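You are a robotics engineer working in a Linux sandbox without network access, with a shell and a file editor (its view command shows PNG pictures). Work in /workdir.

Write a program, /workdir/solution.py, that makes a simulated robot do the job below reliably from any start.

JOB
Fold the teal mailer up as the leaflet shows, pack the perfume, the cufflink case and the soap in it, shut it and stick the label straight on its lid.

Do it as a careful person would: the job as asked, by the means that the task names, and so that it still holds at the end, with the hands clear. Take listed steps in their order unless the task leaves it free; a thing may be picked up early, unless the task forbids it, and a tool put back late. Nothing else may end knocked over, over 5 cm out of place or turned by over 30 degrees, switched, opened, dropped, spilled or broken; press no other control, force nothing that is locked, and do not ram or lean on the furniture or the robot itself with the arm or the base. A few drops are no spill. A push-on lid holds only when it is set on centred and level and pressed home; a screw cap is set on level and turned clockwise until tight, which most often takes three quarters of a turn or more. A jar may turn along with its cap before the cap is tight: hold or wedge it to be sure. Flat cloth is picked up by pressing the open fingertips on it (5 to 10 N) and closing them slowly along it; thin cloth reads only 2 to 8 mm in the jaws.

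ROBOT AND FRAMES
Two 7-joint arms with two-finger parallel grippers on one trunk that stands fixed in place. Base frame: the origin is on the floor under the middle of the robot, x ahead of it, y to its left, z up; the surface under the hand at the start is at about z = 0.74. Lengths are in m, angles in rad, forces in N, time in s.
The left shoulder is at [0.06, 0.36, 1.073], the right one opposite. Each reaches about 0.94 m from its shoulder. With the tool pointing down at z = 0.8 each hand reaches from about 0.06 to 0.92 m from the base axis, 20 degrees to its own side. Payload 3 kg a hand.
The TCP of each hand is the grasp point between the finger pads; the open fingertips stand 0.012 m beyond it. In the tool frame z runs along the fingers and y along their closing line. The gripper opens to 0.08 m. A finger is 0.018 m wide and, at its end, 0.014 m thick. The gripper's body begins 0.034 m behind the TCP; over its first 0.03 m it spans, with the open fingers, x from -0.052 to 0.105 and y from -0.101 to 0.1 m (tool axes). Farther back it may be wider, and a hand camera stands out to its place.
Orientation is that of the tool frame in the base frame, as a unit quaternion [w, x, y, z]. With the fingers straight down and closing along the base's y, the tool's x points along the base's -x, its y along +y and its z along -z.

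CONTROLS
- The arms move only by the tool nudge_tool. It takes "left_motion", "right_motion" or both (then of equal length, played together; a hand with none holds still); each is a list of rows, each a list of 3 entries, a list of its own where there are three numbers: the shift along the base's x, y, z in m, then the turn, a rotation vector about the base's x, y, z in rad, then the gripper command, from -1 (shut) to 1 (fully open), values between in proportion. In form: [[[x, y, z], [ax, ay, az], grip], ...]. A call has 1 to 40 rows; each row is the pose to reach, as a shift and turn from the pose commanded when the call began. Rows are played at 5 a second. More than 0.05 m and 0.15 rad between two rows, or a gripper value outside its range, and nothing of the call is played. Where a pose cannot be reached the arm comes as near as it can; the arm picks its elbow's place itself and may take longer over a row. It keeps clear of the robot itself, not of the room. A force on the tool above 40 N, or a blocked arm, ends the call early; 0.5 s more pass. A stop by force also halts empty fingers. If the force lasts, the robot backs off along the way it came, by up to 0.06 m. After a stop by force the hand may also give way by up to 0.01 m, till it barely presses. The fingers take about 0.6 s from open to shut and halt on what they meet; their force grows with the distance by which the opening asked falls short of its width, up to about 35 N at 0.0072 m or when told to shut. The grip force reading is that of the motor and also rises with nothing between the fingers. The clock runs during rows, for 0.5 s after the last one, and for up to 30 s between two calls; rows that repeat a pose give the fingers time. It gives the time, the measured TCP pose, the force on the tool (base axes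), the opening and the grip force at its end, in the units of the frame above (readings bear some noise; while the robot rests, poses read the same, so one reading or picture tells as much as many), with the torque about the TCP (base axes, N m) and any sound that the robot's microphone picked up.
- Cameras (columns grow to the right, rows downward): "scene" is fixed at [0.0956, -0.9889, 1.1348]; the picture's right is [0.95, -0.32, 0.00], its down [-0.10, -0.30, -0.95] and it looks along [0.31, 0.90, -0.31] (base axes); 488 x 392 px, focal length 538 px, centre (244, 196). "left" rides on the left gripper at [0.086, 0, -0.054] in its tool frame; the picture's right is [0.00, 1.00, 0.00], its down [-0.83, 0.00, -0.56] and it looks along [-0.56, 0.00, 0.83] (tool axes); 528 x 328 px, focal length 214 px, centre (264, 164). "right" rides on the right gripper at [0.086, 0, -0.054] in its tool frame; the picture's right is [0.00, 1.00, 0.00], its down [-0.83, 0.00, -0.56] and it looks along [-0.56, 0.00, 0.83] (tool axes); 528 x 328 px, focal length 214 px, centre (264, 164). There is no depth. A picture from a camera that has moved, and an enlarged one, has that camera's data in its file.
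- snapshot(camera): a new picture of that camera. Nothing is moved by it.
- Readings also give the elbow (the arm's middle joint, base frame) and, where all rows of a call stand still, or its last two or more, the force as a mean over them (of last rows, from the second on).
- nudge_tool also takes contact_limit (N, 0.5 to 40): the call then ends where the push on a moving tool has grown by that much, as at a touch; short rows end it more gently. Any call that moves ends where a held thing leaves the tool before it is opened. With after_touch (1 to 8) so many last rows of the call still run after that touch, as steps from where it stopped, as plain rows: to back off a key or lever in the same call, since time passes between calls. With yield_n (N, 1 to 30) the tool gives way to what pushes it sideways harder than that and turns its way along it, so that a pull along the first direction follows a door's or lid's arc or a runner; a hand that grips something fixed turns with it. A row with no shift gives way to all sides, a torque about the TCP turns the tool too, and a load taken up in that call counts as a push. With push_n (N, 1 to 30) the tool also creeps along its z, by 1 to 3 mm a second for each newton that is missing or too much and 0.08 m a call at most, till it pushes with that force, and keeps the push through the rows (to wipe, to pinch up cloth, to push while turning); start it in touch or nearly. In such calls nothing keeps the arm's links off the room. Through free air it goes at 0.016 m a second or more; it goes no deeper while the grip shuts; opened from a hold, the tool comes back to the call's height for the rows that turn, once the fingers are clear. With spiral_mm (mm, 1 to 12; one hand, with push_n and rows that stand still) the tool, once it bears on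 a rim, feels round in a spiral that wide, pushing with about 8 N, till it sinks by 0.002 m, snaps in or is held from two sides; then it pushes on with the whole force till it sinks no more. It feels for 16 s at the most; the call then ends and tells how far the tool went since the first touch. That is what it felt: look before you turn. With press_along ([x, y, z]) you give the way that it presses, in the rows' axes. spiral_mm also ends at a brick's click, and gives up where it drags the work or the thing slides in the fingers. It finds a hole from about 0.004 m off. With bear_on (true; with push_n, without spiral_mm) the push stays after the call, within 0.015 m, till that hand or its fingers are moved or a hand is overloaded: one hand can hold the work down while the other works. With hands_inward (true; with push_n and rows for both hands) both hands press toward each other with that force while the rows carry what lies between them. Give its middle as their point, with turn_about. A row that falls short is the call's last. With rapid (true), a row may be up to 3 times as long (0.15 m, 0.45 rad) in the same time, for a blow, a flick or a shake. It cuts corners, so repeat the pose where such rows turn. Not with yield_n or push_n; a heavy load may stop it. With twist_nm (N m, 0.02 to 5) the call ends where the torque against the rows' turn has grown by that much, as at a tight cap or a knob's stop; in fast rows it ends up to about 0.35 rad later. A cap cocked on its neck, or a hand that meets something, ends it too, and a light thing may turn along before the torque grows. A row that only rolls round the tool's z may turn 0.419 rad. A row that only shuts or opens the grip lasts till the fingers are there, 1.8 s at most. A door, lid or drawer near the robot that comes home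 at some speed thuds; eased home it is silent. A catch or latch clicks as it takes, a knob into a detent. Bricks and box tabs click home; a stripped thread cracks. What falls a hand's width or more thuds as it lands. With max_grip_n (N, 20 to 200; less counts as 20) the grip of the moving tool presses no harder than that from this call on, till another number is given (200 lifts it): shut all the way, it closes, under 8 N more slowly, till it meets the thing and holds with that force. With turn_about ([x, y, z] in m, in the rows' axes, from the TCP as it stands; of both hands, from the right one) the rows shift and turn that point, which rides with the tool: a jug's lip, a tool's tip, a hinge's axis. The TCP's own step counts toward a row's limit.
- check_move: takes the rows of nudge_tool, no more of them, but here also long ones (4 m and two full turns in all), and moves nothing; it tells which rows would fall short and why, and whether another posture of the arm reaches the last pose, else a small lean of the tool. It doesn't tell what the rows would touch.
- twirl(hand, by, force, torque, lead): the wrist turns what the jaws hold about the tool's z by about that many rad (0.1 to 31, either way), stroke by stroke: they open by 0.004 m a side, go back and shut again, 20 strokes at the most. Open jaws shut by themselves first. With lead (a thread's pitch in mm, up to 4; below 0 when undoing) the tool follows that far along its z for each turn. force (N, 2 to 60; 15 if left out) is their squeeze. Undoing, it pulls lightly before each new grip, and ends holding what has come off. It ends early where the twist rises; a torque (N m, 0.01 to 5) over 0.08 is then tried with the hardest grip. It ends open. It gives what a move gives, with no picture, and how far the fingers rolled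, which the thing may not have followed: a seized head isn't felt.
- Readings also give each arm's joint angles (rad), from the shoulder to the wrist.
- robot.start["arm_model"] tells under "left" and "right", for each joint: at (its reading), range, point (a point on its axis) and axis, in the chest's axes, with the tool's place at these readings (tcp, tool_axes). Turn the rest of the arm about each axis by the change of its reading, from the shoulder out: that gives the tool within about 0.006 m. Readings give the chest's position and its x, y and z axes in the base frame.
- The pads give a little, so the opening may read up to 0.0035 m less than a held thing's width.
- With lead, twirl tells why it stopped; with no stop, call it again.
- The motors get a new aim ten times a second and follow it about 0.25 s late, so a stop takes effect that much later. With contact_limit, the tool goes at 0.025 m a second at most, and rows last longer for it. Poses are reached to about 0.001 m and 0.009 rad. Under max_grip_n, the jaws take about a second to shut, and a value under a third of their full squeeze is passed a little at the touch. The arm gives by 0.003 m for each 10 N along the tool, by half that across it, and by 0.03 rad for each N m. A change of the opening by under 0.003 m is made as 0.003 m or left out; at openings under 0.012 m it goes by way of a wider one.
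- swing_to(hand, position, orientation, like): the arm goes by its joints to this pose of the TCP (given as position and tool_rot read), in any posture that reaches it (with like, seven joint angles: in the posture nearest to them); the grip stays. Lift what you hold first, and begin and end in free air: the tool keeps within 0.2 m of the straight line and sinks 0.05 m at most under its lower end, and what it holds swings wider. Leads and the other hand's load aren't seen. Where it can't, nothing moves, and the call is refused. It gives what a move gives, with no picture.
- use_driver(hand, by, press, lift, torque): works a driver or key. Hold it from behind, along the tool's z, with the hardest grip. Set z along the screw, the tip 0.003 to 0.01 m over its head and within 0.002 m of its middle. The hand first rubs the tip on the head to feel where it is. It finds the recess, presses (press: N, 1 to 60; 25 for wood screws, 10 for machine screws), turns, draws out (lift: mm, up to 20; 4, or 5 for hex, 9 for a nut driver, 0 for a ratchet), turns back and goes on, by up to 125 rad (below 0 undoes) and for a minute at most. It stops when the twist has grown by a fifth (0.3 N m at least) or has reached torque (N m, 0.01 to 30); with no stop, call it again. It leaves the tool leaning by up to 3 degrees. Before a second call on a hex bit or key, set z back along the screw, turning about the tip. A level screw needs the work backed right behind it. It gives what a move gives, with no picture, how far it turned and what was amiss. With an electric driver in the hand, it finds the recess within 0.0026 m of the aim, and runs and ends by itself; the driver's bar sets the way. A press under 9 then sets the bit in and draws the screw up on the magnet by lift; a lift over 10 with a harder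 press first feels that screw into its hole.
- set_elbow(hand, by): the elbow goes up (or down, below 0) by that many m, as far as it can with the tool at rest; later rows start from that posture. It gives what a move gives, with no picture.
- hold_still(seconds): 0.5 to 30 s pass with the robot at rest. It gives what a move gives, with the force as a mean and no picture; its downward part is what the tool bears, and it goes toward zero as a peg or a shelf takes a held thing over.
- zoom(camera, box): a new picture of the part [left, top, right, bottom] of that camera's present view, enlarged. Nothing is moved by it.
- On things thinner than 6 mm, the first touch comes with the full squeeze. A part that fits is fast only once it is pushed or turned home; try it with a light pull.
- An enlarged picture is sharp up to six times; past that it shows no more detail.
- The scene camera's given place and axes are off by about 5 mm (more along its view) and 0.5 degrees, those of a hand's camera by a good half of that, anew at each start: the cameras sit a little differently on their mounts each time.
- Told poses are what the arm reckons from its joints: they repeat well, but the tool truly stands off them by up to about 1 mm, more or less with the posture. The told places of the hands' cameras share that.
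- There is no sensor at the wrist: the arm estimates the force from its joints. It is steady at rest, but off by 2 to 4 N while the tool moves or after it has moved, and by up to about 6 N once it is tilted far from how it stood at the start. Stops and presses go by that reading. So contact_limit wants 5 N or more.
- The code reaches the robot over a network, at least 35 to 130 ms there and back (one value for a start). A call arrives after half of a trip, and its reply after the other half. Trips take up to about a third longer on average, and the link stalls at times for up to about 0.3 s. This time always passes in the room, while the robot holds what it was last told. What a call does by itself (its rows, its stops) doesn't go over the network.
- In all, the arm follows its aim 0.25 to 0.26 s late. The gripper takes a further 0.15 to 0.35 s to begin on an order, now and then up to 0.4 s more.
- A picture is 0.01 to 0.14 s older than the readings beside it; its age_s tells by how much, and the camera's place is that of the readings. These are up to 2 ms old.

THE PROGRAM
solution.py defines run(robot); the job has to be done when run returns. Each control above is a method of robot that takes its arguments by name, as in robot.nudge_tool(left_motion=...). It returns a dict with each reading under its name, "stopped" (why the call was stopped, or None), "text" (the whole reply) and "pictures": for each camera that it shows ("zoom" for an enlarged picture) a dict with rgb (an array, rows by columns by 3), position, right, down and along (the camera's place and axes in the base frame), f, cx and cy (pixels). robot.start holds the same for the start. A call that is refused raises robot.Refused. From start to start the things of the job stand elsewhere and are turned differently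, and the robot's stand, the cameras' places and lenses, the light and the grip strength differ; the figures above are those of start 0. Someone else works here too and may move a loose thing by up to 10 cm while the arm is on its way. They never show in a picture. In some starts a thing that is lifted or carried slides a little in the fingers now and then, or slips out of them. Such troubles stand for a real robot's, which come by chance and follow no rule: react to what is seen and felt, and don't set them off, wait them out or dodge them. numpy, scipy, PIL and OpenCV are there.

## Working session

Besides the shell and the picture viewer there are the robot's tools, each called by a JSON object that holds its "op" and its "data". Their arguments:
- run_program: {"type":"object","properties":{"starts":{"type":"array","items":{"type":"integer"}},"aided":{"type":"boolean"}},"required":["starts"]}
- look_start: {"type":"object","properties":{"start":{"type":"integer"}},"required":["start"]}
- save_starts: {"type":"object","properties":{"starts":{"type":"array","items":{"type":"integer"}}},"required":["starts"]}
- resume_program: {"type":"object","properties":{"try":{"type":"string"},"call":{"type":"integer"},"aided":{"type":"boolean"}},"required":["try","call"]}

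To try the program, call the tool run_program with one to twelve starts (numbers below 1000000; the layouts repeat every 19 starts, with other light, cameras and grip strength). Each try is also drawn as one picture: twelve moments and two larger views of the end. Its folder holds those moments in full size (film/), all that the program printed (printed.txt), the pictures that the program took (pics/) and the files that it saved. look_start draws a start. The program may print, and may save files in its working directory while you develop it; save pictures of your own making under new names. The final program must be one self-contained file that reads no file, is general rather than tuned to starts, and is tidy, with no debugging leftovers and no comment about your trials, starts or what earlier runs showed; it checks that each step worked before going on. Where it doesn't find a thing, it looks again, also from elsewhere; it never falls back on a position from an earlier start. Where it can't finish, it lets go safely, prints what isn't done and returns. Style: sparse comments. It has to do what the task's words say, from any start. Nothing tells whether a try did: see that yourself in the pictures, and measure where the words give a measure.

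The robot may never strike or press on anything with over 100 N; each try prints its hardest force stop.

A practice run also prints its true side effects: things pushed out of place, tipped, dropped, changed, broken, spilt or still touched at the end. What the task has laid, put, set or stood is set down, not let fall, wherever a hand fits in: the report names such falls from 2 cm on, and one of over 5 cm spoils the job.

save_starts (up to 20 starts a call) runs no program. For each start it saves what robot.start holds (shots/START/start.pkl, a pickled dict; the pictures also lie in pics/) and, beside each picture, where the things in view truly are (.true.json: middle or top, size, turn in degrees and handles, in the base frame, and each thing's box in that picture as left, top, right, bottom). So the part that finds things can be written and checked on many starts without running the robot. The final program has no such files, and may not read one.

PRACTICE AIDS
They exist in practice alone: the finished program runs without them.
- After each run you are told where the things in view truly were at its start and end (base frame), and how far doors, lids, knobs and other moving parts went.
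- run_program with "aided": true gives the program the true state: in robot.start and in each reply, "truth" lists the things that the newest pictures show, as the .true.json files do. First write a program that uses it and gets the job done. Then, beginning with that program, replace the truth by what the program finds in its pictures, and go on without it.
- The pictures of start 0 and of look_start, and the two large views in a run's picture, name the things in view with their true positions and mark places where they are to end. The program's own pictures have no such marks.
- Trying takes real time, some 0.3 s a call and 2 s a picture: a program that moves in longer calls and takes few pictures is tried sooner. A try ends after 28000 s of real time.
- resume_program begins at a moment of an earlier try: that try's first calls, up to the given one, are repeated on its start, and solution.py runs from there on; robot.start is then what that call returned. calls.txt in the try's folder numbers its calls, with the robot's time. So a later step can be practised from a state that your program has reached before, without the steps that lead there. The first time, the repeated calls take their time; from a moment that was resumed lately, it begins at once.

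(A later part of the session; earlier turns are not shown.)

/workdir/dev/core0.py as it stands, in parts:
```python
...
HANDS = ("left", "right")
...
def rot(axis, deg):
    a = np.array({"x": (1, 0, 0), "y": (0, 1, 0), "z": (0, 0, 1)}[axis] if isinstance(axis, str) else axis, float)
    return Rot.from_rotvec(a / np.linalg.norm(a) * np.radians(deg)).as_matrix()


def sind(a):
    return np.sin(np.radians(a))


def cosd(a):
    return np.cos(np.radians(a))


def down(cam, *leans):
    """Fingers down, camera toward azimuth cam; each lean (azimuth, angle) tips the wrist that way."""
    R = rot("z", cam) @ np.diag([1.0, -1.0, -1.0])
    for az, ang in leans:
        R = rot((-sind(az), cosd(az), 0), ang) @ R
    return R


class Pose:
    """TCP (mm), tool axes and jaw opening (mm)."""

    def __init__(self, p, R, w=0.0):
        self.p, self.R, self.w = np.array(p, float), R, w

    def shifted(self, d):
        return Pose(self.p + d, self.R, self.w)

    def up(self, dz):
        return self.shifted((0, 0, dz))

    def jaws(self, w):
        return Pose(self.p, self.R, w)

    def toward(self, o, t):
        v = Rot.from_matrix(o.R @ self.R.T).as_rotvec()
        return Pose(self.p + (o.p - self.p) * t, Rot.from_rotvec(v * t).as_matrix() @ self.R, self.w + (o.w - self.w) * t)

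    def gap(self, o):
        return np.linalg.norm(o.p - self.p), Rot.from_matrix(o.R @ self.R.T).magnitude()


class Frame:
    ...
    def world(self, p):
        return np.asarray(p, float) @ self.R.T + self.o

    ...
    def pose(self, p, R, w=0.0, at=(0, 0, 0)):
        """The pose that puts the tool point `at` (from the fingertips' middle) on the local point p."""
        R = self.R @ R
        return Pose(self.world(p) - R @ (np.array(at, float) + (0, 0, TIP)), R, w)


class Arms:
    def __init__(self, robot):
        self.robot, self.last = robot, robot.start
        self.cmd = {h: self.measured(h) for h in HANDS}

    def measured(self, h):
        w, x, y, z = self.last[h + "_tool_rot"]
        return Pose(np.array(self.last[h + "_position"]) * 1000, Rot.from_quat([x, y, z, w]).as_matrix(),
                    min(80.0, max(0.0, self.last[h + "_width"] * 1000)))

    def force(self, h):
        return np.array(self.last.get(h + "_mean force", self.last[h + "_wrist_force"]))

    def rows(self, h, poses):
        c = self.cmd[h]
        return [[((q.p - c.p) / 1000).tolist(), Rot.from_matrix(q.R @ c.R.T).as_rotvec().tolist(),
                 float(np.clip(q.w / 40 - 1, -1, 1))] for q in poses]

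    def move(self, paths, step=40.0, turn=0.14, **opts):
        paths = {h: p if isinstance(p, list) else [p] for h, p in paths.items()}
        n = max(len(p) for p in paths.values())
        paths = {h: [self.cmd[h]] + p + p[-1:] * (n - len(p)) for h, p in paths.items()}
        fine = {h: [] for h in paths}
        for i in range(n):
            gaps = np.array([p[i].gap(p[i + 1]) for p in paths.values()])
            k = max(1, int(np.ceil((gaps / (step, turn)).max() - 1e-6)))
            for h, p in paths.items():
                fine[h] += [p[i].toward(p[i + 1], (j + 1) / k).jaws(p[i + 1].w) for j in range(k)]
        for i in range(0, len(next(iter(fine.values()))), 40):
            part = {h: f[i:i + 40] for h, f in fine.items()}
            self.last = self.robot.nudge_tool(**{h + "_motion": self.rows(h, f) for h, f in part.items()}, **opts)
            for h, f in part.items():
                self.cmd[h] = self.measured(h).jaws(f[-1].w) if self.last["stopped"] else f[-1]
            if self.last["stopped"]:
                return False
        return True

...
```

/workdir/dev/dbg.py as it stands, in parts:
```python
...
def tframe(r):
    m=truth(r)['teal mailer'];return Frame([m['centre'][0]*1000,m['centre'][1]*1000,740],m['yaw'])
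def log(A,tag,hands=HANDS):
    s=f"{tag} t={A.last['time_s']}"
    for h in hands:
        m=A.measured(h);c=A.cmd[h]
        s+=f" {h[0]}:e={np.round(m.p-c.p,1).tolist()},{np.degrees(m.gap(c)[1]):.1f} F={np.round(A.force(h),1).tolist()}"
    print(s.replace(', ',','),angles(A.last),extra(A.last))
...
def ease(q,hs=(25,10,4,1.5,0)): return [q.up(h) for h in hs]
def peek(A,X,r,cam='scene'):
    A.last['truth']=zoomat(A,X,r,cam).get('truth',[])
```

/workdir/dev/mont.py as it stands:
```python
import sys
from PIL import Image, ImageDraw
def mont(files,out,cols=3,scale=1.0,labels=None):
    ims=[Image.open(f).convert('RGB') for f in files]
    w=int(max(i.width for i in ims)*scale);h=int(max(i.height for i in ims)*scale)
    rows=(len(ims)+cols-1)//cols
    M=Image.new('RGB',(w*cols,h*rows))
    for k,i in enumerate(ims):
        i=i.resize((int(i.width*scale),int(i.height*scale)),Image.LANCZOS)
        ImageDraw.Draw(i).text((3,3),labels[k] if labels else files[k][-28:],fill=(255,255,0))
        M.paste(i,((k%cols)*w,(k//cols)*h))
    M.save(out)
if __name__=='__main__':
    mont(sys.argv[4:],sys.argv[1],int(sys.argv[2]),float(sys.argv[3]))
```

{"op": "run_program", "data": {"starts": [6], "aided": true}}

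```text
start 6: the program ran to its end; ended at 22 s after 13 calls; force stops 0; side effects: gift mailer is still touched; picture: runs/010_start6/film.png
truly, at the start (base frame, m): teal mailer middle [0.433, -0.085, 0.741], turned -94.0 degrees; perfume middle [0.56, 0.192, 0.751], turned -163.0 degrees; teal mailer inside top [0.437, -0.085, 0.743], turned -94.0 degrees; cufflink case middle [0.374, 0.243, 0.75], turned 105.0 degrees; soap middle [0.468, 0.248, 0.749], turned 98.0 degrees; label middle [0.567, -0.399, 0.815], turned -77.0 degrees; teal mailer left inner wall middle [0.446, 0.104, 0.741], turned to 0.0 degrees (shut 90.0, open 0.0); teal mailer left wall top middle [0.443, 0.071, 0.741], turned to 0.0 degrees (shut 90.0, open 0.0); teal mailer left back ear middle [0.528, 0.023, 0.741], turned to 0.0 degrees (shut 90.0, open 0.0); teal mailer left outer wall middle [0.441, 0.037, 0.741], turned to -0.0 degrees (shut 90.0, open 0.0); leaflet middle [0.808, 0.16, 0.873], turned -77.0 degrees; teal mailer right back ear middle [0.513, -0.204, 0.741], turned to 0.0 degrees (shut 90.0, open 0.0); teal mailer right outer wall middle [0.425, -0.206, 0.741], turned to -0.0 degrees (shut 90.0, open 0.0); teal mailer right wall top middle [0.422, -0.24, 0.741], turned to 0.0 degrees (shut 90.0, open 0.0); teal mailer left lid wing middle [0.618, 0.005, 0.741], turned to 0.0 degrees (shut 90.0, open 0.0); teal mailer right inner wall middle [0.42, -0.273, 0.741], turned to 0.0 degrees (shut 90.0, open 0.0)
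truly, at the end (base frame, m): teal mailer middle [0.436, -0.085, 0.741], turned -93.0 degrees; perfume middle [0.56, 0.192, 0.751], turned -163.0 degrees; teal mailer inside top [0.44, -0.085, 0.743], turned -93.0 degrees; soap middle [0.468, 0.248, 0.749], turned 98.0 degrees; label middle [0.567, -0.399, 0.815], turned -77.0 degrees; teal mailer left outer wall middle [0.442, 0.037, 0.742], turned to 0.7 degrees (shut 90.0, open 0.0); teal mailer front wall middle [0.347, -0.08, 0.744], turned to 4.2 degrees (shut 90.0, open 0.0); teal mailer left wall top middle [0.444, 0.071, 0.742], turned to 0.0 degrees (shut 90.0, open 0.0); teal mailer right front ear middle [0.343, -0.194, 0.744], turned to -0.0 degrees (shut 90.0, open 0.0); teal mailer left back ear middle [0.53, 0.025, 0.742], turned to 1.1 degrees (shut 90.0, open 0.0); teal mailer left front ear middle [0.354, 0.033, 0.744], turned to 0.0 degrees (shut 90.0, open 0.0); teal mailer left inner wall middle [0.445, 0.104, 0.743], turned to 0.0 degrees (shut 90.0, open 0.0); teal mailer back wall middle [0.526, -0.089, 0.741], turned to -0.0 degrees (shut 90.0, open 0.0); teal mailer right outer wall middle [0.43, -0.206, 0.742], turned to 0.0 degrees (shut 90.0, open 0.0); teal mailer right wall top middle [0.429, -0.24, 0.742], turned to -0.0 degrees (shut 90.0, open 0.0); teal mailer left lid wing middle [0.619, 0.009, 0.742], turned to 0.9 degrees (shut 90.0, open 0.0)
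truly, parts that move: teal mailer left inner wall turns from 90 (shut) to 0 (open) degrees: 0 at the start, 0 to 0 on the way, 0 at the end; teal mailer left wall top turns from 90 (shut) to 0 (open) degrees: 0 at the start, 0 to 0 on the way, 0 at the end; teal mailer left back ear turns from 90 (shut) to 0 (open) degrees: 0 at the start, 0 to 1.1 on the way, 1.1 at the end; teal mailer left outer wall turns from 90 (shut) to 0 (open) degrees: -0 at the start, -0 to 0.9 on the way, 0.7 at the end; teal mailer right back ear turns from 90 (shut) to 0 (open) degrees: 0 at the start, 0 to 0 on the way, 0 at the end; teal mailer right outer wall turns from 90 (shut) to 0 (open) degrees: -0 at the start, -0 to -0 on the way, 0 at the end; teal mailer right wall top turns from 90 (shut) to 0 (open) degrees: 0 at the start, 0 to 0 on the way, -0 at the end; teal mailer left lid wing turns from 90 (shut) to 0 (open) degrees: 0 at the start, 0 to 0.9 on the way, 0.9 at the end
hold t=5.7 l:e=[0.2,0.2,8.8],0.1 F=[-4.9,1.9,23.8] r:e=[0.3,0.5,-0.3],0.2 F=[-1.2,-0.1,0.8]  M=[433, -85, 741],-94.0,0 
r56 t=6.5 r:e=[-2.1,-0.8,0.1],0.2 F=[-6.0,0.7,0.5]  M=[435, -85, 741],-93.0,0 
30 t=8.1 r:e=[-2.6,-1.4,-1.5],0.5 F=[-7.0,-1.4,-3.7] LOW=1 FW=23 LBE=1 M=[436, -85, 742],-93.0,1 
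rel t=9.6 r:e=[-2.2,-1.1,-1.5],0.3 F=[0.2,-1.0,0.9] LOW=1 FW=4 LBE=1 LLW=1 M=[436, -85, 742],-93.0,0 
pad r56 t=13.4 r:e=[-2.3,-1.1,-0.7],0.7 F=[-2.9,-0.3,3.1] LOW=1 FW=4 LBE=1 M=[436, -85, 741],-93.0,0 
45 t=15.3 r:e=[-2.3,-1.4,-1.6],0.7 F=[-0.7,0.5,-0.3] LOW=1 FW=4 LBE=1 M=[436, -85, 741],-93.0,0 
rel t=16.2 r:e=[-1.5,-1.1,-0.9],0.5 F=[-0.2,0.3,-0.9] LOW=1 FW=4 LBE=1 M=[436, -85, 741],-93.0,0 
5s t=22.0 r:e=[-1.3,-1.1,-1.3],0.6 F=[-0.6,0.4,-1.0] LOW=1 FW=4 LBE=1 M=[436, -85, 741],-93.0,0
```

```bash
cd /workdir; cat runs/010*/calls.txt | head -8; cat >> dev/dbg.py <<'E'
class Rec:
    def __init__(s,r): s.r=r;s.start=r.start;s.Refused=r.Refused;s.n=0;s.f=open('replies.txt','w')
    def __getattr__(s,k):
        def f(**kw):
            s.n+=1;o=getattr(s.r,k)(**kw);s.f.write(f'== {s.n} {k}\n'+o.get('text','')+'\n');s.f.flush();return o
        return f
E
cat > dev/e1.py <<'E'
def run(robot):
    robot=Rec(robot)
    A=Arms(robot);M=tframe(robot.start)
    RL=down(-90+180,(90,10)); RR=down(0)
    F=lambda y,z:M.pose((75,y,z),RR,at=(0,-13.6,0))
    RL=down(-90,(90,35))
    A.move({'left':M.pose((-120,50,120),RL,80),'right':F(-130,120)})
    A.move({'left':ease(M.pose((-120,50,6),RL,80),(25,10,4,1,-2,-5,-8)),'right':ease(F(-124,.4))})
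    peek(A,M.world((30,-100,10)),25);log(A,'hold')
    def P(a):
        if a<=90:
            r=np.interp(a,[0,40,70],[55,55,60]);return F(-59-r*cosd(a),r*sind(a)-np.interp(a,[40,70],[0,8]))
        return F(-59-52*cosd(a)-1.5*sind(a),1.5+52*sind(a)-1.5*cosd(a))
    A.move({'right':[P(a) for a in (0,0,3,8,15,22,30,40,50,60)]});log(A,'60')
    A.move({'right':[F(-110,36)]});log(A,'rel',['right'])
    print(robot.check_move(right_motion=[[[0,0,0.01],[0,0,0],-1]]))
    for top in (90,120,140,160):
        A.move({'right':[P(a) for a in range(60,top+1,10)]});log(A,f'{top}',['right'])
        if top==120: peek(A,M.world((30,-60,30)),80)
        A.move({'right':[P(a) for a in range(top,59,-20)]+[P(55)]});log(A,'rel',['right'])
    A.last=robot.hold_still(seconds=5);log(A,'5s',['right'])
    A.last=robot.hold_still(seconds=20);log(A,'25s')
    peek(A,M.world((30,-60,30)),80)
E
./mk dev/e1.py
```

```text
1 3.3 s nudge_tool
2 5.7 s nudge_tool
3 5.8 s zoom
4 6.5 s nudge_tool
5 8.1 s nudge_tool
6 8.7 s zoom
7 9.6 s nudge_tool
8 11.6 s nudge_tool
```

{"op": "run_program", "data": {"starts": [6], "aided": true}}

```text
start 6: the program ran to its end; ended at 51 s after 18 calls; force stops 0; side effects: gift mailer is still touched; gift mailer back is still touched; picture: runs/011_start6/film.png
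truly, at the start (base frame, m): teal mailer middle [0.433, -0.085, 0.741], turned -94.0 degrees; perfume middle [0.56, 0.192, 0.751], turned -163.0 degrees; teal mailer inside top [0.437, -0.085, 0.743], turned -94.0 degrees; cufflink case middle [0.374, 0.243, 0.75], turned 105.0 degrees; soap middle [0.468, 0.248, 0.749], turned 98.0 degrees; label middle [0.567, -0.399, 0.815], turned -77.0 degrees; teal mailer left inner wall middle [0.446, 0.104, 0.741], turned to 0.0 degrees (shut 90.0, open 0.0); teal mailer left wall top middle [0.443, 0.071, 0.741], turned to 0.0 degrees (shut 90.0, open 0.0); teal mailer left back ear middle [0.528, 0.023, 0.741], turned to 0.0 degrees (shut 90.0, open 0.0); teal mailer left outer wall middle [0.441, 0.037, 0.741], turned to -0.0 degrees (shut 90.0, open 0.0); leaflet middle [0.808, 0.16, 0.873], turned -77.0 degrees; teal mailer right back ear middle [0.513, -0.204, 0.741], turned to 0.0 degrees (shut 90.0, open 0.0); teal mailer right outer wall middle [0.425, -0.206, 0.741], turned to -0.0 degrees (shut 90.0, open 0.0); teal mailer right wall top middle [0.422, -0.24, 0.741], turned to 0.0 degrees (shut 90.0, open 0.0); teal mailer left lid wing middle [0.618, 0.005, 0.741], turned to 0.0 degrees (shut 90.0, open 0.0); teal mailer right inner wall middle [0.42, -0.273, 0.741], turned to 0.0 degrees (shut 90.0, open 0.0)
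truly, at the end (base frame, m): teal mailer middle [0.443, -0.083, 0.742], turned -89.0 degrees; perfume middle [0.56, 0.192, 0.751], turned -163.0 degrees; teal mailer inside top [0.447, -0.083, 0.743], turned -89.0 degrees; soap middle [0.468, 0.248, 0.749], turned 98.0 degrees; label middle [0.567, -0.399, 0.815], turned -77.0 degrees; teal mailer left back ear middle [0.53, 0.032, 0.742], turned to 0.1 degrees (shut 90.0, open 0.0); teal mailer left outer wall middle [0.442, 0.039, 0.742], turned to 0.4 degrees (shut 90.0, open 0.0); teal mailer left wall top middle [0.441, 0.073, 0.742], turned to -0.7 degrees (shut 90.0, open 0.0); teal mailer right front ear middle [0.357, -0.198, 0.742], turned to -0.0 degrees (shut 90.0, open 0.0); teal mailer front wall middle [0.354, -0.084, 0.742], turned to -0.2 degrees (shut 90.0, open 0.0); teal mailer left inner wall middle [0.44, 0.106, 0.742], turned to 0.0 degrees (shut 90.0, open 0.0); teal mailer back wall middle [0.533, -0.081, 0.741], turned to 0.1 degrees (shut 90.0, open 0.0); teal mailer left lid wing middle [0.62, 0.022, 0.742], turned to 0.1 degrees (shut 90.0, open 0.0); teal mailer right outer wall middle [0.445, -0.204, 0.742], turned to 0.0 degrees (shut 90.0, open 0.0); teal mailer left front ear middle [0.353, 0.03, 0.742], turned to -0.0 degrees (shut 90.0, open 0.0); teal mailer right wall top middle [0.446, -0.238, 0.742], turned to 0.0 degrees (shut 90.0, open 0.0)
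truly, parts that move: teal mailer left inner wall turns from 90 (shut) to 0 (open) degrees: 0 at the start, 0 to 0 on the way, 0 at the end; teal mailer left wall top turns from 90 (shut) to 0 (open) degrees: 0 at the start, -0.8 to 0 on the way, -0.7 at the end; teal mailer left back ear turns from 90 (shut) to 0 (open) degrees: 0 at the start, 0 to 0.1 on the way, 0.1 at the end; teal mailer left outer wall turns from 90 (shut) to 0 (open) degrees: -0 at the start, -0 to 1.9 on the way, 0.4 at the end; teal mailer right back ear turns from 90 (shut) to 0 (open) degrees: 0 at the start, 0 to 0 on the way, 0 at the end; teal mailer right outer wall turns from 90 (shut) to 0 (open) degrees: -0 at the start, -0 to -0 on the way, 0 at the end; teal mailer right wall top turns from 90 (shut) to 0 (open) degrees: 0 at the start, 0 to 0 on the way, 0 at the end; teal mailer left lid wing turns from 90 (shut) to 0 (open) degrees: 0 at the start, 0 to 0.1 on the way, 0.1 at the end
 0.742], 'moves': 'turns', 'axis': [1.0, 0.01, 0.0], 'pivot': [0.443, 0.069, 0.742], 'now': -0.7, 'shut_open': [90.0, 0.0]}, {'name': 'teal mailer right front ear', 'centre': [0.357, -0.197, 0.742], 'handles': [[0.362, -0.218, 0.742]], 'moves': 'turns', 'axis': [-1.0, -0.01, 0.0], 'pivot': [0.355, -0.171, 0.742], 'now': -0.0, 'shut_open': [90.0, 0.0]}, {'name': 'teal mailer front wall', 'centre': [0.355, -0.083, 0.742], 'moves': 'turns', 'axis': [-0.01, 1.0, 0.0], 'pivot': [0.385, -0.083, 0.742], 'now': -0.2, 'shut_open': [90.0, 0.0]}, {'name': 'teal mailer left inner wall', 'centre': [0.442, 0.106, 0.742], 'handles': [[0.442, 0.129, 0.742]], 'moves': 'turns', 'axis': [1.0, 0.01, 0.0], 'pivot': [0.443, 0.076, 0.742], 'now': 0.0, 'shut_open': [90.0, 0.0]}, {'name': 'teal mailer back wall', 'centre':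 [0.534, -0.081, 0.741], 'moves': 'turns', 'axis': [0.01, -1.0, 0.0], 'pivot': [0.503, -0.082, 0.741], 'now': 0.1, 'shut_open': [90.0, 0.0]}, {'name': 'teal mailer left lid wing', 'centre': [0.622, 0.022, 0.742], 'handles': [[0.634, 0.043, 0.742]], 'moves': 'turns', 'axis': [1.0, 0.01, 0.0], 'pivot': [0.619, -0.001, 0.742], 'now': 0.1, 'shut_open': [90.0, 0.0]}, {'name': 'teal mailer left front ear', 'centre': [0.355, 0.03, 0.742], 'handles': [[0.359, 0.051, 0.742]], 'moves': 'turns', 'axis': [1.0, 0.01, 0.0], 'pivot': [0.353, 0.004, 0.742], 'now': -0.0, 'shut_open': [90.0, 0.0]}, {'name': 'teal mailer right outer wall', 'centre': [0.446, -0.204, 0.742], 'moves': 'turns', 'axis': [-1.0, -0.01, 0.0], 'pivot': [0.445, -0.173, 0.742], 'now': 0.0, 'shut_open': [90.0, 0.0]}], 'pictures': {}}
90 t=10.4 r:e=[0.1,0.2,0.0],0.1 F=[-1.3,0.1,1.2] LWT=-1 M=[444, -82, 742],-89.0,0 
rel t=11.6 r:e=[-0.6,-0.6,0.6],0.2 F=[0.1,-2.0,0.3] LWT=-1 M=[444, -82, 742],-89.0,0 
120 t=13.7 r:e=[-0.3,0.2,-0.3],0.1 F=[-1.2,0.3,0.7] LWT=-1 M=[444, -82, 742],-89.0,0 
rel t=15.3 r:e=[-0.3,0.4,-0.1],0.2 F=[-0.9,0.3,-0.4] LWT=-1 M=[444, -82, 742],-89.0,0 
140 t=17.8 r:e=[-0.8,0.1,-0.3],0.1 F=[0.2,0.5,0.3] LWT=-1 M=[444, -82, 742],-89.0,0 
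rel t=19.6 r:e=[-0.1,0.5,-0.0],0.2 F=[0.2,-0.5,-0.3] LWT=-1 M=[444, -83, 742],-89.0,0 
160 t=22.4 r:e=[0.1,-0.2,0.0],0.1 F=[-0.7,0.0,0.3] LWT=-1 M=[444, -83, 742],-89.0,0 
rel t=24.3 r:e=[0.2,0.2,0.3],0.2 F=[-2.1,-0.8,0.1] LWT=-1 M=[444, -83, 742],-89.0,0 
5s t=30.0 r:e=[0.3,0.2,0.2],0.2 F=[-2.0,-0.8,0.2] LWT=-1 M=[444, -83, 742],-89.0,0 
25s t=50.6 l:e=[5.5,-0.7,8.0],1.2 F=[2.7,1.9,19.4] r:e=[0.3,0.2,0.2],0.2 F=[-2.0,-0.8,0.2] LWT=-1 M=[443, -83, 742],-89.0,0
```

```bash
cd /workdir; grep -A3 check_move runs/011*/replies.txt | cut -c1-300; cat > dev/e1.py <<'E'
def run(robot):
    robot=Rec(robot)
    A=Arms(robot);M=tframe(robot.start)
    RR=down(0)
    F=lambda y,z:M.pose((60,y,z),RR,at=(0,-13.6,0))
    RL=down(-90,(90,15),(180,25))
    A.move({'left':M.pose((30,45,120),RL),'right':F(-160,120)})
    q=M.pose((30,45,3),RL,at=(-6,13.6,0))
    A.move({'left':[q.shifted(q.R[:,2]*d) for d in (-25,-10,-4,-1,2,5,8)],'right':ease(F(-130,.4))})
    peek(A,M.world((30,-100,10)),25);log(A,'hold');M=tframe(A.last)
    def P(a):
        r=np.interp(a,[0,40,70],[55,54,56]);return F(-59-r*cosd(a),r*sind(a))
    A.move({'right':[P(a) for a in (0,0,3,8,15,22,30,40,50)]});log(A,'50')
    peek(A,M.world((30,-60,60)),130)
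    A.move({'right':[F(-130,36)]});log(A,'rel',['right'])
    RR=down(-90,(-90,30))
    RR=down(90,(-90,30))
    def P(a):
        return M.pose((40,-59-50*cosd(a)-5*sind(a),1.5+50*sind(a)-5*cosd(a)),RR,at=(5.3,0,-3.5))
    A.move({'right':[M.pose((40,-150,60),RR),M.pose((40,-130,10),RR)]});log(A,'turned',['right'])
    for top in (90,120):
        A.move({'right':[P(a) for a in range(40,top+1,10)]});log(A,f'{top}',['right'])
        if top==120: peek(A,M.world((30,-60,60)),130)
        A.move({'right':[P(a) for a in range(top,39,-20)]+[P(40)]});log(A,'rel',['right'])
    A.last=robot.hold_still(seconds=5);log(A,'5s',['right'])
    A.last=robot.hold_still(seconds=20);log(A,'25s')
    peek(A,M.world((30,-60,60)),130)
E
./mk dev/e1.py; cat > zs <<'E'
#!/bin/bash
cd /workdir; python3 dev/mont.py /tmp/m.png ${1:-3} ${2:-1} $(./last)/pics/*_zoom.png
E
chmod +x zs
```

```text
== 6 check_move
every row is in reach
== 7 nudge_tool
time_s: 10.4
```

{"op": "run_program", "data": {"starts": [6], "aided": true}}

```text
start 6: the program ran to its end; ended at 46 s after 15 calls; force stops 0; side effects: gift mailer is still touched; picture: runs/012_start6/film.png
truly, at the start (base frame, m): teal mailer middle [0.433, -0.085, 0.741], turned -94.0 degrees; perfume middle [0.56, 0.192, 0.751], turned -163.0 degrees; teal mailer inside top [0.437, -0.085, 0.743], turned -94.0 degrees; cufflink case middle [0.374, 0.243, 0.75], turned 105.0 degrees; soap middle [0.468, 0.248, 0.749], turned 98.0 degrees; label middle [0.567, -0.399, 0.815], turned -77.0 degrees; teal mailer left inner wall middle [0.446, 0.104, 0.741], turned to 0.0 degrees (shut 90.0, open 0.0); teal mailer left wall top middle [0.443, 0.071, 0.741], turned to 0.0 degrees (shut 90.0, open 0.0);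 teal mailer left back ear middle [0.528, 0.023, 0.741], turned to 0.0 degrees (shut 90.0, open 0.0); teal mailer left outer wall middle [0.441, 0.037, 0.741], turned to -0.0 degrees (shut 90.0, open 0.0); leaflet middle [0.808, 0.16, 0.873], turned -77.0 degrees; teal mailer right back ear middle [0.513, -0.204, 0.741], turned to 0.0 degrees (shut 90.0, open 0.0); teal mailer right outer wall middle [0.425, -0.206, 0.741], turned to -0.0 degrees (shut 90.0, open 0.0); teal mailer right wall top middle [0.422, -0.24, 0.741], turned to 0.0 degrees (shut 90.0, open 0.0); teal mailer left lid wing middle [0.618, 0.005, 0.741], turned to 0.0 degrees (shut 90.0, open 0.0); teal mailer right inner wall middle [0.42, -0.273, 0.741], turned to 0.0 degrees (shut 90.0, open 0.0)
truly, at the end (base frame, m): teal mailer middle [0.437, -0.088, 0.741], turned -93.0 degrees; perfume middle [0.56, 0.192, 0.751], turned -163.0 degrees; teal mailer inside top [0.441, -0.089, 0.743], turned -93.0 degrees; cufflink case middle [0.374, 0.243, 0.75], turned 105.0 degrees; soap middle [0.468, 0.248, 0.749], turned 98.0 degrees; label middle [0.567, -0.399, 0.815], turned -77.0 degrees; teal mailer front wall middle [0.349, -0.084, 0.748], turned to 12.4 degrees (shut 90.0, open 0.0); teal mailer back wall middle [0.527, -0.093, 0.741], turned to 0.0 degrees (shut 90.0, open 0.0); teal mailer right front ear middle [0.345, -0.198, 0.748], turned to -0.0 degrees (shut 90.0, open 0.0); teal mailer right back ear middle [0.52, -0.206, 0.742], turned to 0.1 degrees (shut 90.0, open 0.0); teal mailer right outer wall middle [0.432, -0.21, 0.742], turned to 0.5 degrees (shut 90.0, open 0.0); teal mailer right wall top middle [0.43, -0.244, 0.742], turned to -0.0 degrees (shut 90.0, open 0.0);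 teal mailer lid middle [0.615, -0.097, 0.741], turned to -0.0 degrees (shut 90.0, open 0.0); teal mailer left front ear middle [0.355, 0.029, 0.748], turned to -0.0 degrees (shut 90.0, open 0.0); teal mailer right lid wing middle [0.611, -0.199, 0.742], turned to 0.0 degrees (shut 90.0, open 0.0); teal mailer right inner wall middle [0.428, -0.277, 0.742], turned to -0.0 degrees (shut 90.0, open 0.0)
truly, parts that move: teal mailer left inner wall turns from 90 (shut) to 0 (open) degrees: 0 at the start, 0 to 0 on the way, 0 at the end; teal mailer left wall top turns from 90 (shut) to 0 (open) degrees: 0 at the start, 0 to 0 on the way, 0 at the end; teal mailer left back ear turns from 90 (shut) to 0 (open) degrees: 0 at the start, 0 to 0 on the way, 0 at the end; teal mailer left outer wall turns from 90 (shut) to 0 (open) degrees: -0 at the start, -0 to -0 on the way, -0 at the end; teal mailer right back ear turns from 90 (shut) to 0 (open) degrees: 0 at the start, 0 to 0.1 on the way, 0.1 at the end; teal mailer right outer wall turns from 90 (shut) to 0 (open) degrees: -0 at the start, -0 to 0.8 on the way, 0.5 at the end; teal mailer right wall top turns from 90 (shut) to 0 (open) degrees: 0 at the start, 0 to 0 on the way, -0 at the end; teal mailer left lid wing turns from 90 (shut) to 0 (open) degrees: 0 at the start, 0 to 0 on the way, 0 at the end
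hold t=5.3 l:e=[2.5,1.4,5.1],0.5 F=[0.7,4.4,11.9] r:e=[-0.3,0.0,0.3],0.2 F=[-0.8,-0.5,0.2]  M=[433, -87, 741],-94.0,0 
50 t=7.8 l:e=[7.0,1.4,6.0],1.0 F=[8.5,0.9,9.9] r:e=[-3.2,-1.0,-0.6],0.4 F=[-9.1,0.0,0.9] BW=2 FW=36 ROW=1 M=[441, -88, 743],-93.0,2 
rel t=8.7 r:e=[0.5,-0.2,0.7],0.3 F=[0.0,-1.0,0.9] FW=12 ROW=1 M=[438, -88, 741],-93.0,0 
turned t=12.1 r:e=[-0.0,-0.1,-0.5],0.1 F=[-1.5,0.2,0.6] FW=12 M=[438, -88, 741],-93.0,0 
90 t=13.9 r:e=[0.1,-0.6,-0.3],0.2 F=[-1.6,1.2,0.2] FW=12 M=[438, -88, 741],-93.0,0 
rel t=15.3 r:e=[-0.1,0.1,-0.2],0.1 F=[-1.6,1.3,-0.7] FW=12 M=[438, -88, 741],-93.0,0 
120 t=17.7 r:e=[0.4,-0.0,-0.7],0.2 F=[-0.6,1.3,0.4] FW=12 M=[438, -88, 741],-93.0,0 
rel t=19.6 r:e=[-0.2,0.1,-0.3],0.2 F=[-1.6,0.0,0.6] FW=12 M=[438, -88, 741],-93.0,0 
5s t=25.2 r:e=[-0.0,-0.0,-0.2],0.1 F=[-1.6,0.1,0.6] FW=12 M=[437, -88, 741],-93.0,0 
25s t=45.9 l:e=[2.7,0.4,5.3],0.6 F=[2.8,0.9,10.6] r:e=[-0.0,-0.0,-0.2],0.1 F=[-1.6,0.1,0.5] FW=12 M=[437, -88, 741],-93.0,0
```

```bash
cd /workdir; ./zs
```

```text
(no output)
```

View /tmp/m.png

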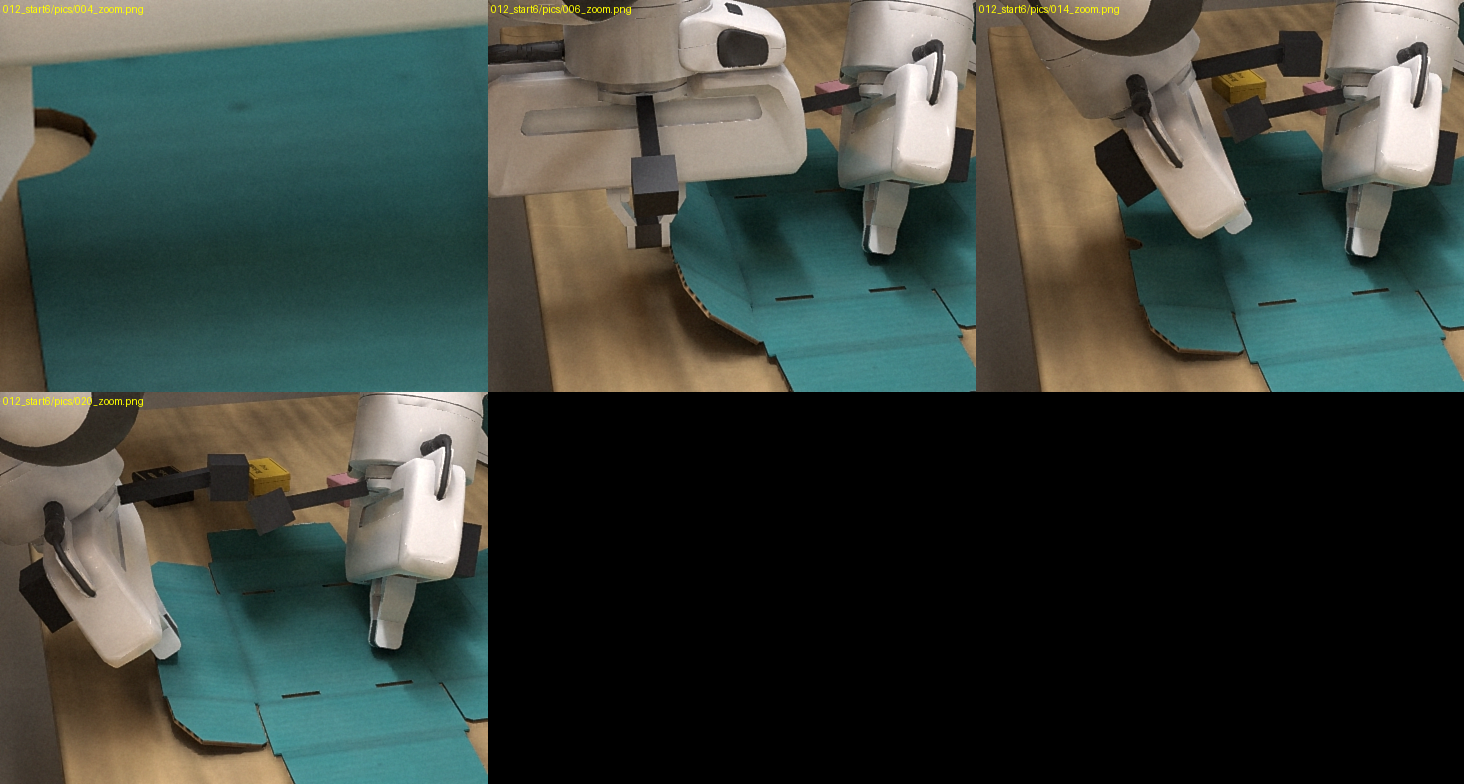

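```bash
cd /workdir; python3 - <<'E'
s=open('dev/core0.py').read()
s=s.replace('''class Arms:''','''class Chain:
    """Kinematics of one arm, in mm."""

    def __init__(self, start, h):
        m = start["arm_model"][h]
        C, c = np.array(start["chest axes"]).T, np.array(start["chest position"])
        self.at, self.range = np.array(m["at"]), np.array(m["range"])
        self.point = (np.array(m["point"]) @ C.T + c) * 1000
        self.axis = np.array(m["axis"]) @ C.T
        self.axis /= np.linalg.norm(self.axis, axis=1)[:, None]
        self.tcp, self.R = (C @ m["tcp"] + c) * 1000, C @ np.array(m["tool_axes"]).T

    def forward(self, q):
        R, t, points, axes = np.eye(3), np.zeros(3), [], []
        for p, a, Q in zip(self.point, self.axis, Rot.from_rotvec(self.axis * (q - self.at)[:, None]).as_matrix()):
            points.append(R @ p + t)
            axes.append(R @ a)
            t, R = t + R @ (p - Q @ p), R @ Q
        return R @ self.tcp + t, R @ self.R, np.array(points), np.array(axes)

    def follow(self, q, pose, steps=3):
        q = np.array(q, float)
        for _ in range(steps):
            p, R, points, axes = self.forward(q)
            J = np.vstack([np.cross(axes, p - points).T / 300, axes.T])
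            e = np.r_[(pose.p - p) / 300, Rot.from_matrix(pose.R @ R.T).as_rotvec()]
            q += J.T @ np.linalg.solve(J @ J.T + 1e-3 * np.eye(6), e)
        return q

    def margin(self, q):
        return np.minimum(q - self.range[:, 0], self.range[:, 1] - q)


class Arms:''')
s=s.replace('''        self.cmd = {h: self.measured(h) for h in HANDS}
''','''        self.cmd = {h: self.measured(h) for h in HANDS}
        self.chain = {h: Chain(robot.start, h) for h in HANDS}

    def joints(self, h):
        return np.array(self.last[h + "_joint angles"])

    def route(self, h, a, b, n=6):
        """Poses from a to b that roll the wrist the way its last joint allows."""
        best = None
        short = Rot.from_matrix(a.R.T @ b.R).as_rotvec()[2]
        for extra in (0, -360 * np.sign(short)):
            path, q = [], self.chain[h].follow(self.joints(h), a)
            for t in np.arange(1, n + 1) / n:
                mid = a.toward(b, t)
                path.append(Pose(mid.p, mid.R @ rot("z", extra * t), b.w))
                q = self.chain[h].follow(q, path[-1])
            room = self.chain[h].margin(q)[6]
            if best is None or room > best[0]:
                best = room, path
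        return best[1]
''')
open('dev/core0.py','w').write(s)
E
cat > dev/e1.py <<'E'
def run(robot):
    robot=Rec(robot)
    A=Arms(robot);M=tframe(robot.start)
    RR=down(0)
    F=lambda y,z:M.pose((60,y,z),RR,at=(0,-13.6,0))
    RL=down(90,(180,10))
    A.move({'left':A.route('left',A.cmd['left'],M.pose((30,48,120),RL)),'right':A.route('right',A.cmd['right'],F(-160,120))})
    q=M.pose((30,48,3),RL,at=(0,-13.6,0))
    A.move({'left':[q.up(-d) for d in (-25,-10,-4,-1,2,5,8)],'right':ease(F(-130,.4))})
    peek(A,M.world((30,-100,10)),25);log(A,'hold');M=tframe(A.last)
    def P(a):
        r=np.interp(a,[0,40,70],[55,54,56]);return F(-59-r*cosd(a),r*sind(a))
    A.move({'right':[P(a) for a in (0,0,3,8,15,22,30,40,50,60)]});log(A,'60')
    A.move({'right':[F(-130,36)]});log(A,'rel',['right'])
    RR=down(-90,(-90,20))
    def P(a):
        return M.pose((40,-59-50*cosd(a)-5*sind(a),1.5+50*sind(a)-5*cosd(a)),down(-90,(-90,20),(0,10)),at=(-5.3,0,-3.5))
    A.move({'right':[M.pose((40,-150,60),RR),M.pose((40,-140,10),RR),M.pose((40,-130,4),RR)]});log(A,'turned',['right'])
    A.move({'right':[M.pose((40,-110,4),RR),M.pose((40,-90,12),RR),P(60)]},step=8);log(A,'under',['right'])
    for top in (60,90,120,140,160,175):
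        A.move({'right':[P(a) for a in range(40,top,15)]+[P(top)]});log(A,f'{top}',['right'])
        if top==160: peek(A,M.world((30,-60,60)),130)
        A.move({'right':[P(a) for a in range(top,25,-20)]+[P(25)]});log(A,'rel',[])
    A.last=robot.hold_still(seconds=5);log(A,'5s',['right'])
    A.last=robot.hold_still(seconds=20);log(A,'25s')
    peek(A,M.world((30,-60,60)),130)
E
./mk dev/e1.py
```

```text
(no output)
```

{"op": "run_program", "data": {"starts": [6], "aided": true}}

```text
start 6: the program ran to its end; ended at 66 s after 23 calls; force stops 2, the hardest at 185 N; side effects: gift mailer is still touched; picture: runs/013_start6/film.png
truly, at the start (base frame, m): teal mailer middle [0.433, -0.085, 0.741], turned -94.0 degrees; perfume middle [0.56, 0.192, 0.751], turned -163.0 degrees; teal mailer inside top [0.437, -0.085, 0.743], turned -94.0 degrees; cufflink case middle [0.374, 0.243, 0.75], turned 105.0 degrees; soap middle [0.468, 0.248, 0.749], turned 98.0 degrees; label middle [0.567, -0.399, 0.815], turned -77.0 degrees; teal mailer left inner wall middle [0.446, 0.104, 0.741], turned to 0.0 degrees (shut 90.0, open 0.0); teal mailer left wall top middle [0.443, 0.071, 0.741], turned to 0.0 degrees (shut 90.0, open 0.0); teal mailer left back ear middle [0.528, 0.023, 0.741], turned to 0.0 degrees (shut 90.0, open 0.0); teal mailer left outer wall middle [0.441, 0.037, 0.741], turned to -0.0 degrees (shut 90.0, open 0.0); leaflet middle [0.808, 0.16, 0.873], turned -77.0 degrees; teal mailer right back ear middle [0.513, -0.204, 0.741], turned to 0.0 degrees (shut 90.0, open 0.0); teal mailer right outer wall middle [0.425, -0.206, 0.741], turned to -0.0 degrees (shut 90.0, open 0.0); teal mailer right wall top middle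 [0.422, -0.24, 0.741], turned to 0.0 degrees (shut 90.0, open 0.0); teal mailer left lid wing middle [0.618, 0.005, 0.741], turned to 0.0 degrees (shut 90.0, open 0.0); teal mailer right inner wall middle [0.42, -0.273, 0.741], turned to 0.0 degrees (shut 90.0, open 0.0)
truly, at the end (base frame, m): teal mailer middle [0.437, -0.087, 0.741], turned -94.0 degrees; perfume middle [0.56, 0.192, 0.751], turned -163.0 degrees; teal mailer inside top [0.441, -0.088, 0.743], turned -94.0 degrees; cufflink case middle [0.374, 0.243, 0.75], turned 105.0 degrees; soap middle [0.468, 0.248, 0.749], turned 98.0 degrees; label middle [0.567, -0.399, 0.815], turned -77.0 degrees; teal mailer back wall middle [0.527, -0.093, 0.741], turned to -0.0 degrees (shut 90.0, open 0.0); teal mailer right back ear middle [0.518, -0.206, 0.742], turned to 0.0 degrees (shut 90.0, open 0.0); teal mailer right outer wall middle [0.43, -0.209, 0.742], turned to 0.3 degrees (shut 90.0, open 0.0); teal mailer front wall middle [0.348, -0.082, 0.742], turned to 0.3 degrees (shut 90.0, open 0.0); teal mailer right front ear middle [0.342, -0.195, 0.742], turned to -0.0 degrees (shut 90.0, open 0.0); teal mailer right wall top middle [0.428, -0.242, 0.742], turned to -0.0 degrees (shut 90.0, open 0.0); teal mailer lid middle [0.614, -0.098, 0.742], turned to 0.0 degrees (shut 90.0, open 0.0); teal mailer right lid wing middle [0.609, -0.2, 0.742], turned to 0.0 degrees (shut 90.0, open 0.0); teal mailer right inner wall middle [0.426, -0.276, 0.742], turned to -0.0 degrees (shut 90.0, open 0.0); teal mailer left back ear middle [0.532, 0.021, 0.742], turned to 0.0 degrees (shut 90.0, open 0.0)
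truly, parts that move: teal mailer left inner wall turns from 90 (shut) to 0 (open) degrees: 0 at the start, 0 to 0 on the way, 0 at the end; teal mailer left wall top turns from 90 (shut) to 0 (open) degrees: 0 at the start, 0 to 0 on the way, 0 at the end; teal mailer left back ear turns from 90 (shut) to 0 (open) degrees: 0 at the start, 0 to 0 on the way, 0 at the end; teal mailer left outer wall turns from 90 (shut) to 0 (open) degrees: -0 at the start, -0 to -0 on the way, -0 at the end; teal mailer right back ear turns from 90 (shut) to 0 (open) degrees: 0 at the start, 0 to 0 on the way, 0 at the end; teal mailer right outer wall turns from 90 (shut) to 0 (open) degrees: -0 at the start, -0 to 0.6 on the way, 0.3 at the end; teal mailer right wall top turns from 90 (shut) to 0 (open) degrees: 0 at the start, 0 to 0 on the way, -0 at the end; teal mailer left lid wing turns from 90 (shut) to 0 (open) degrees: 0 at the start, 0 to 0 on the way, 0 at the end
hold t=7.8 l:e=[0.7,-0.3,6.4],0.4 F=[-3.2,2.8,13.0] r:e=[-0.3,0.2,0.1],0.3 F=[-0.1,0.0,1.0]  M=[433, -85, 741],-94.0,0 
60 t=9.9 l:e=[3.5,-0.5,7.1],0.5 F=[4.3,1.0,12.9] r:e=[-26.6,1.1,-29.5],0.5 F=[-9.8,-0.8,0.1] BW=3 FW=8 ROW=1 M=[437, -86, 745],-93.0,3 right hand out of reach, approached as far as the arm can: row 7 (row 7: the arm would meet the other arm; short by 0.008 m and 0.0 rad)
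rel t=10.9 r:e=[-22.9,1.5,-28.2],0.3 F=[-0.4,-0.7,0.8]  M=[436, -85, 741],-93.0,0 
turned t=14.5 r:e=[0.0,0.0,0.0],0.0 F=[-0.9,1.5,0.3]  M=[436, -86, 741],-93.0,0 stopped in row 15 (right hand): the force on the tool passed its limit at 185 N (the readings are from after the stop); the commanded pose is now the measured one
under t=15.6 r:e=[0.0,0.0,0.0],0.0 F=[-0.8,0.5,0.7]  M=[435, -86, 741],-94.0,0 stopped in row 3 (right hand): the force on the tool passed its limit at 40 N (the readings are from after the stop); the commanded pose is now the measured one
60 t=17.0 r:e=[0.4,0.2,-0.2],0.4 F=[-1.1,0.7,0.4]  M=[436, -86, 741],-94.0,0 
rel t=19.1  M=[436, -86, 741],-93.0,0 
90 t=21.2 r:e=[-11.9,0.5,-3.0],0.3 F=[-0.7,-0.4,0.3]  M=[436, -87, 741],-94.0,0 right hand out of reach, approached as far as the arm can: row 4 (row 4: the arm would meet the other arm; short by 0.008 m and 0.0 rad)
rel t=22.8  M=[436, -86, 742],-94.0,0 right hand out of reach, approached as far as the arm can: row 5 (row 5: joint 6 at its end (1 is at the shoulder); short by 0.005 m and 0.0 rad)
120 t=24.4 r:e=[-41.3,3.6,5.1],0.3 F=[-2.4,0.0,0.7]  M=[436, -87, 741],-94.0,0 right hand out of reach, approached as far as the arm can: row 5 (row 5: the arm would meet the other arm; short by 0.015 m and 0.0 rad)
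rel t=26.3  M=[436, -87, 741],-94.0,0 
140 t=28.3 r:e=[-54.8,4.7,13.1],0.3 F=[-1.7,0.3,1.1]  M=[436, -87, 741],-94.0,0 right hand out of reach, approached as far as the arm can: row 7 (row 7: the arm would meet the other arm; short by 0.007 m and 0.0 rad)
rel t=30.3  M=[437, -87, 741],-94.0,0 
160 t=32.7 r:e=[-54.6,4.8,13.5],0.4 F=[-0.6,1.6,0.6]  M=[437, -87, 741],-94.0,0 
rel t=35.0  M=[437, -87, 742],-94.0,0 
175 t=37.6 r:e=[-55.0,4.6,12.8],0.4 F=[-1.7,0.2,1.6]  M=[437, -87, 741],-94.0,0 
rel t=40.0  M=[437, -87, 742],-94.0,0 
5s t=45.6 r:e=[-54.9,4.3,13.9],0.3 F=[-1.0,0.5,0.2]  M=[437, -87, 741],-94.0,0 
25s t=66.2 l:e=[2.7,-0.2,7.6],0.5 F=[-0.1,-0.2,-0.0] r:e=[-54.8,4.3,13.9],0.3 F=[-1.0,0.5,0.2]  M=[437, -87, 741],-94.0,0
```

```bash
cd /workdir; python3 - <<'E'
s=open('dev/core0.py').read()
s=s.replace('''            for h, f in part.items():
                self.cmd[h] = self.measured(h).jaws(f[-1].w) if self.last["stopped"] else f[-1]
            if self.last["stopped"]:
                return False
''','''            short = "out of reach" in self.last["text"]
            for h, f in part.items():
                self.cmd[h] = f[-1]
            for h in HANDS:
                now = self.measured(h).jaws(self.cmd[h].w)
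                off = now.gap(self.cmd[h])[0] > 1.3 + 1.0 * max(0, np.linalg.norm(self.force(h)) - 1.5)
                if off or (h in part and (short or self.last["stopped"])):
                    if off: print('resync',h,np.round(now.p-self.cmd[h].p,1))
                    self.cmd[h] = now
            if short or (self.last["stopped"] and "contact_limit" not in opts):
                raise Trouble(extra(self.last))
            if self.last["stopped"]:
                return False
''')
s=s.replace('''class Pose:''','''class Trouble(Exception):
    pass


class Pose:''')
open('dev/core0.py','w').write(s)
E
cat >> dev/dbg.py <<'E'
def run(robot):
    robot=Rec(robot);A=Arms(robot)
    try: main(A,robot)
    except Trouble as e: print('TROUBLE call',robot.n,e)
E
cat > dev/e1.py <<'E'
def main(A,robot):
    M=tframe(robot.start)
    RR=down(0)
    F=lambda y,z:M.pose((60,y,z),RR,at=(0,-13.6,0))
    RL=down(90,(90,10),(180,25))
    A.move({'left':A.route('left',A.cmd['left'],M.pose((30,48,120),RL)),'right':A.route('right',A.cmd['right'],F(-160,120))})
    q=M.pose((30,50,3),RL,at=(6,-13.6,0))
    A.move({'left':[q.up(-d) for d in (-25,-10,-4,-1,2,5,8)],'right':ease(F(-130,.4))})
    peek(A,M.world((30,-100,10)),25);log(A,'hold');M=tframe(A.last)
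    def P(a):
        r=np.interp(a,[0,40,70],[55,54,56]);return F(-59-r*cosd(a),r*sind(a))
    A.move({'right':[P(a) for a in (0,0,3,8,15,22,30,40,50)]});log(A,'50')
    A.move({'right':[F(-130,36)]});log(A,'rel',['right'])
    RR=down(-90,(0,25))
    q=M.pose((-85,50,3),RL,at=(6,-13.6,0))
    def P(a):
        return M.pose((70,-59-50*cosd(a)-5*sind(a),1.5+50*sind(a)-5*cosd(a)),RR,at=(-5.3,-13.6,-3.5))
    A.move({'left':[A.cmd['left'].up(30)]+[q.up(-d) for d in (-25,-10,-4,-1,2,5,8)]})
    A.move({'right':[M.pose((60,-150,60),RR),M.pose((60,-140,15),RR),M.pose((60,-132,8),RR)]});log(A,'turned',['right']);M=tframe(A.last)
    A.move({'right':[M.pose((60,-124,10),RR),M.pose((60,-110,32),RR),P(60)]},step=8);log(A,'under',['right'])
    for top,back in ((90,40),(120,50),(140,60),(160,60),(175,70)):
        A.move({'right':[P(a) for a in range(60,top,15)]+[P(top)]});log(A,f'{top}',['right'])
        if top==160: peek(A,M.world((30,-60,60)),130)
        A.move({'right':[P(a) for a in range(top,back,-20)]+[P(back).shifted((-10,0,0))]});log(A,'rel',[])
    A.last=robot.hold_still(seconds=5);log(A,'5s',['right'])
    A.last=robot.hold_still(seconds=20);log(A,'25s')
    peek(A,M.world((30,-60,60)),130)
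E
./mk dev/e1.py; python3 -c "
exec(open('dev/core0.py').read())
print(down(90).round(1),down(-90).round(1))"
```

```text
[[ 0.  1.  0.]
 [ 1. -0.  0.]
 [ 0.  0. -1.]] [[ 0. -1.  0.]
 [-1. -0.  0.]
 [ 0.  0. -1.]]
```

```bash
cd /workdir; sed -i 's/RR=down(-90,(0,25))/RR=down(-90,(0,16))/; s/(60,-132,8)/(60,-132,6)/; s/(60,-124,10)/(60,-124,8)/' dev/e1.py; ./mk dev/e1.py; grep -c Trouble solution.py
```

```text
3
```

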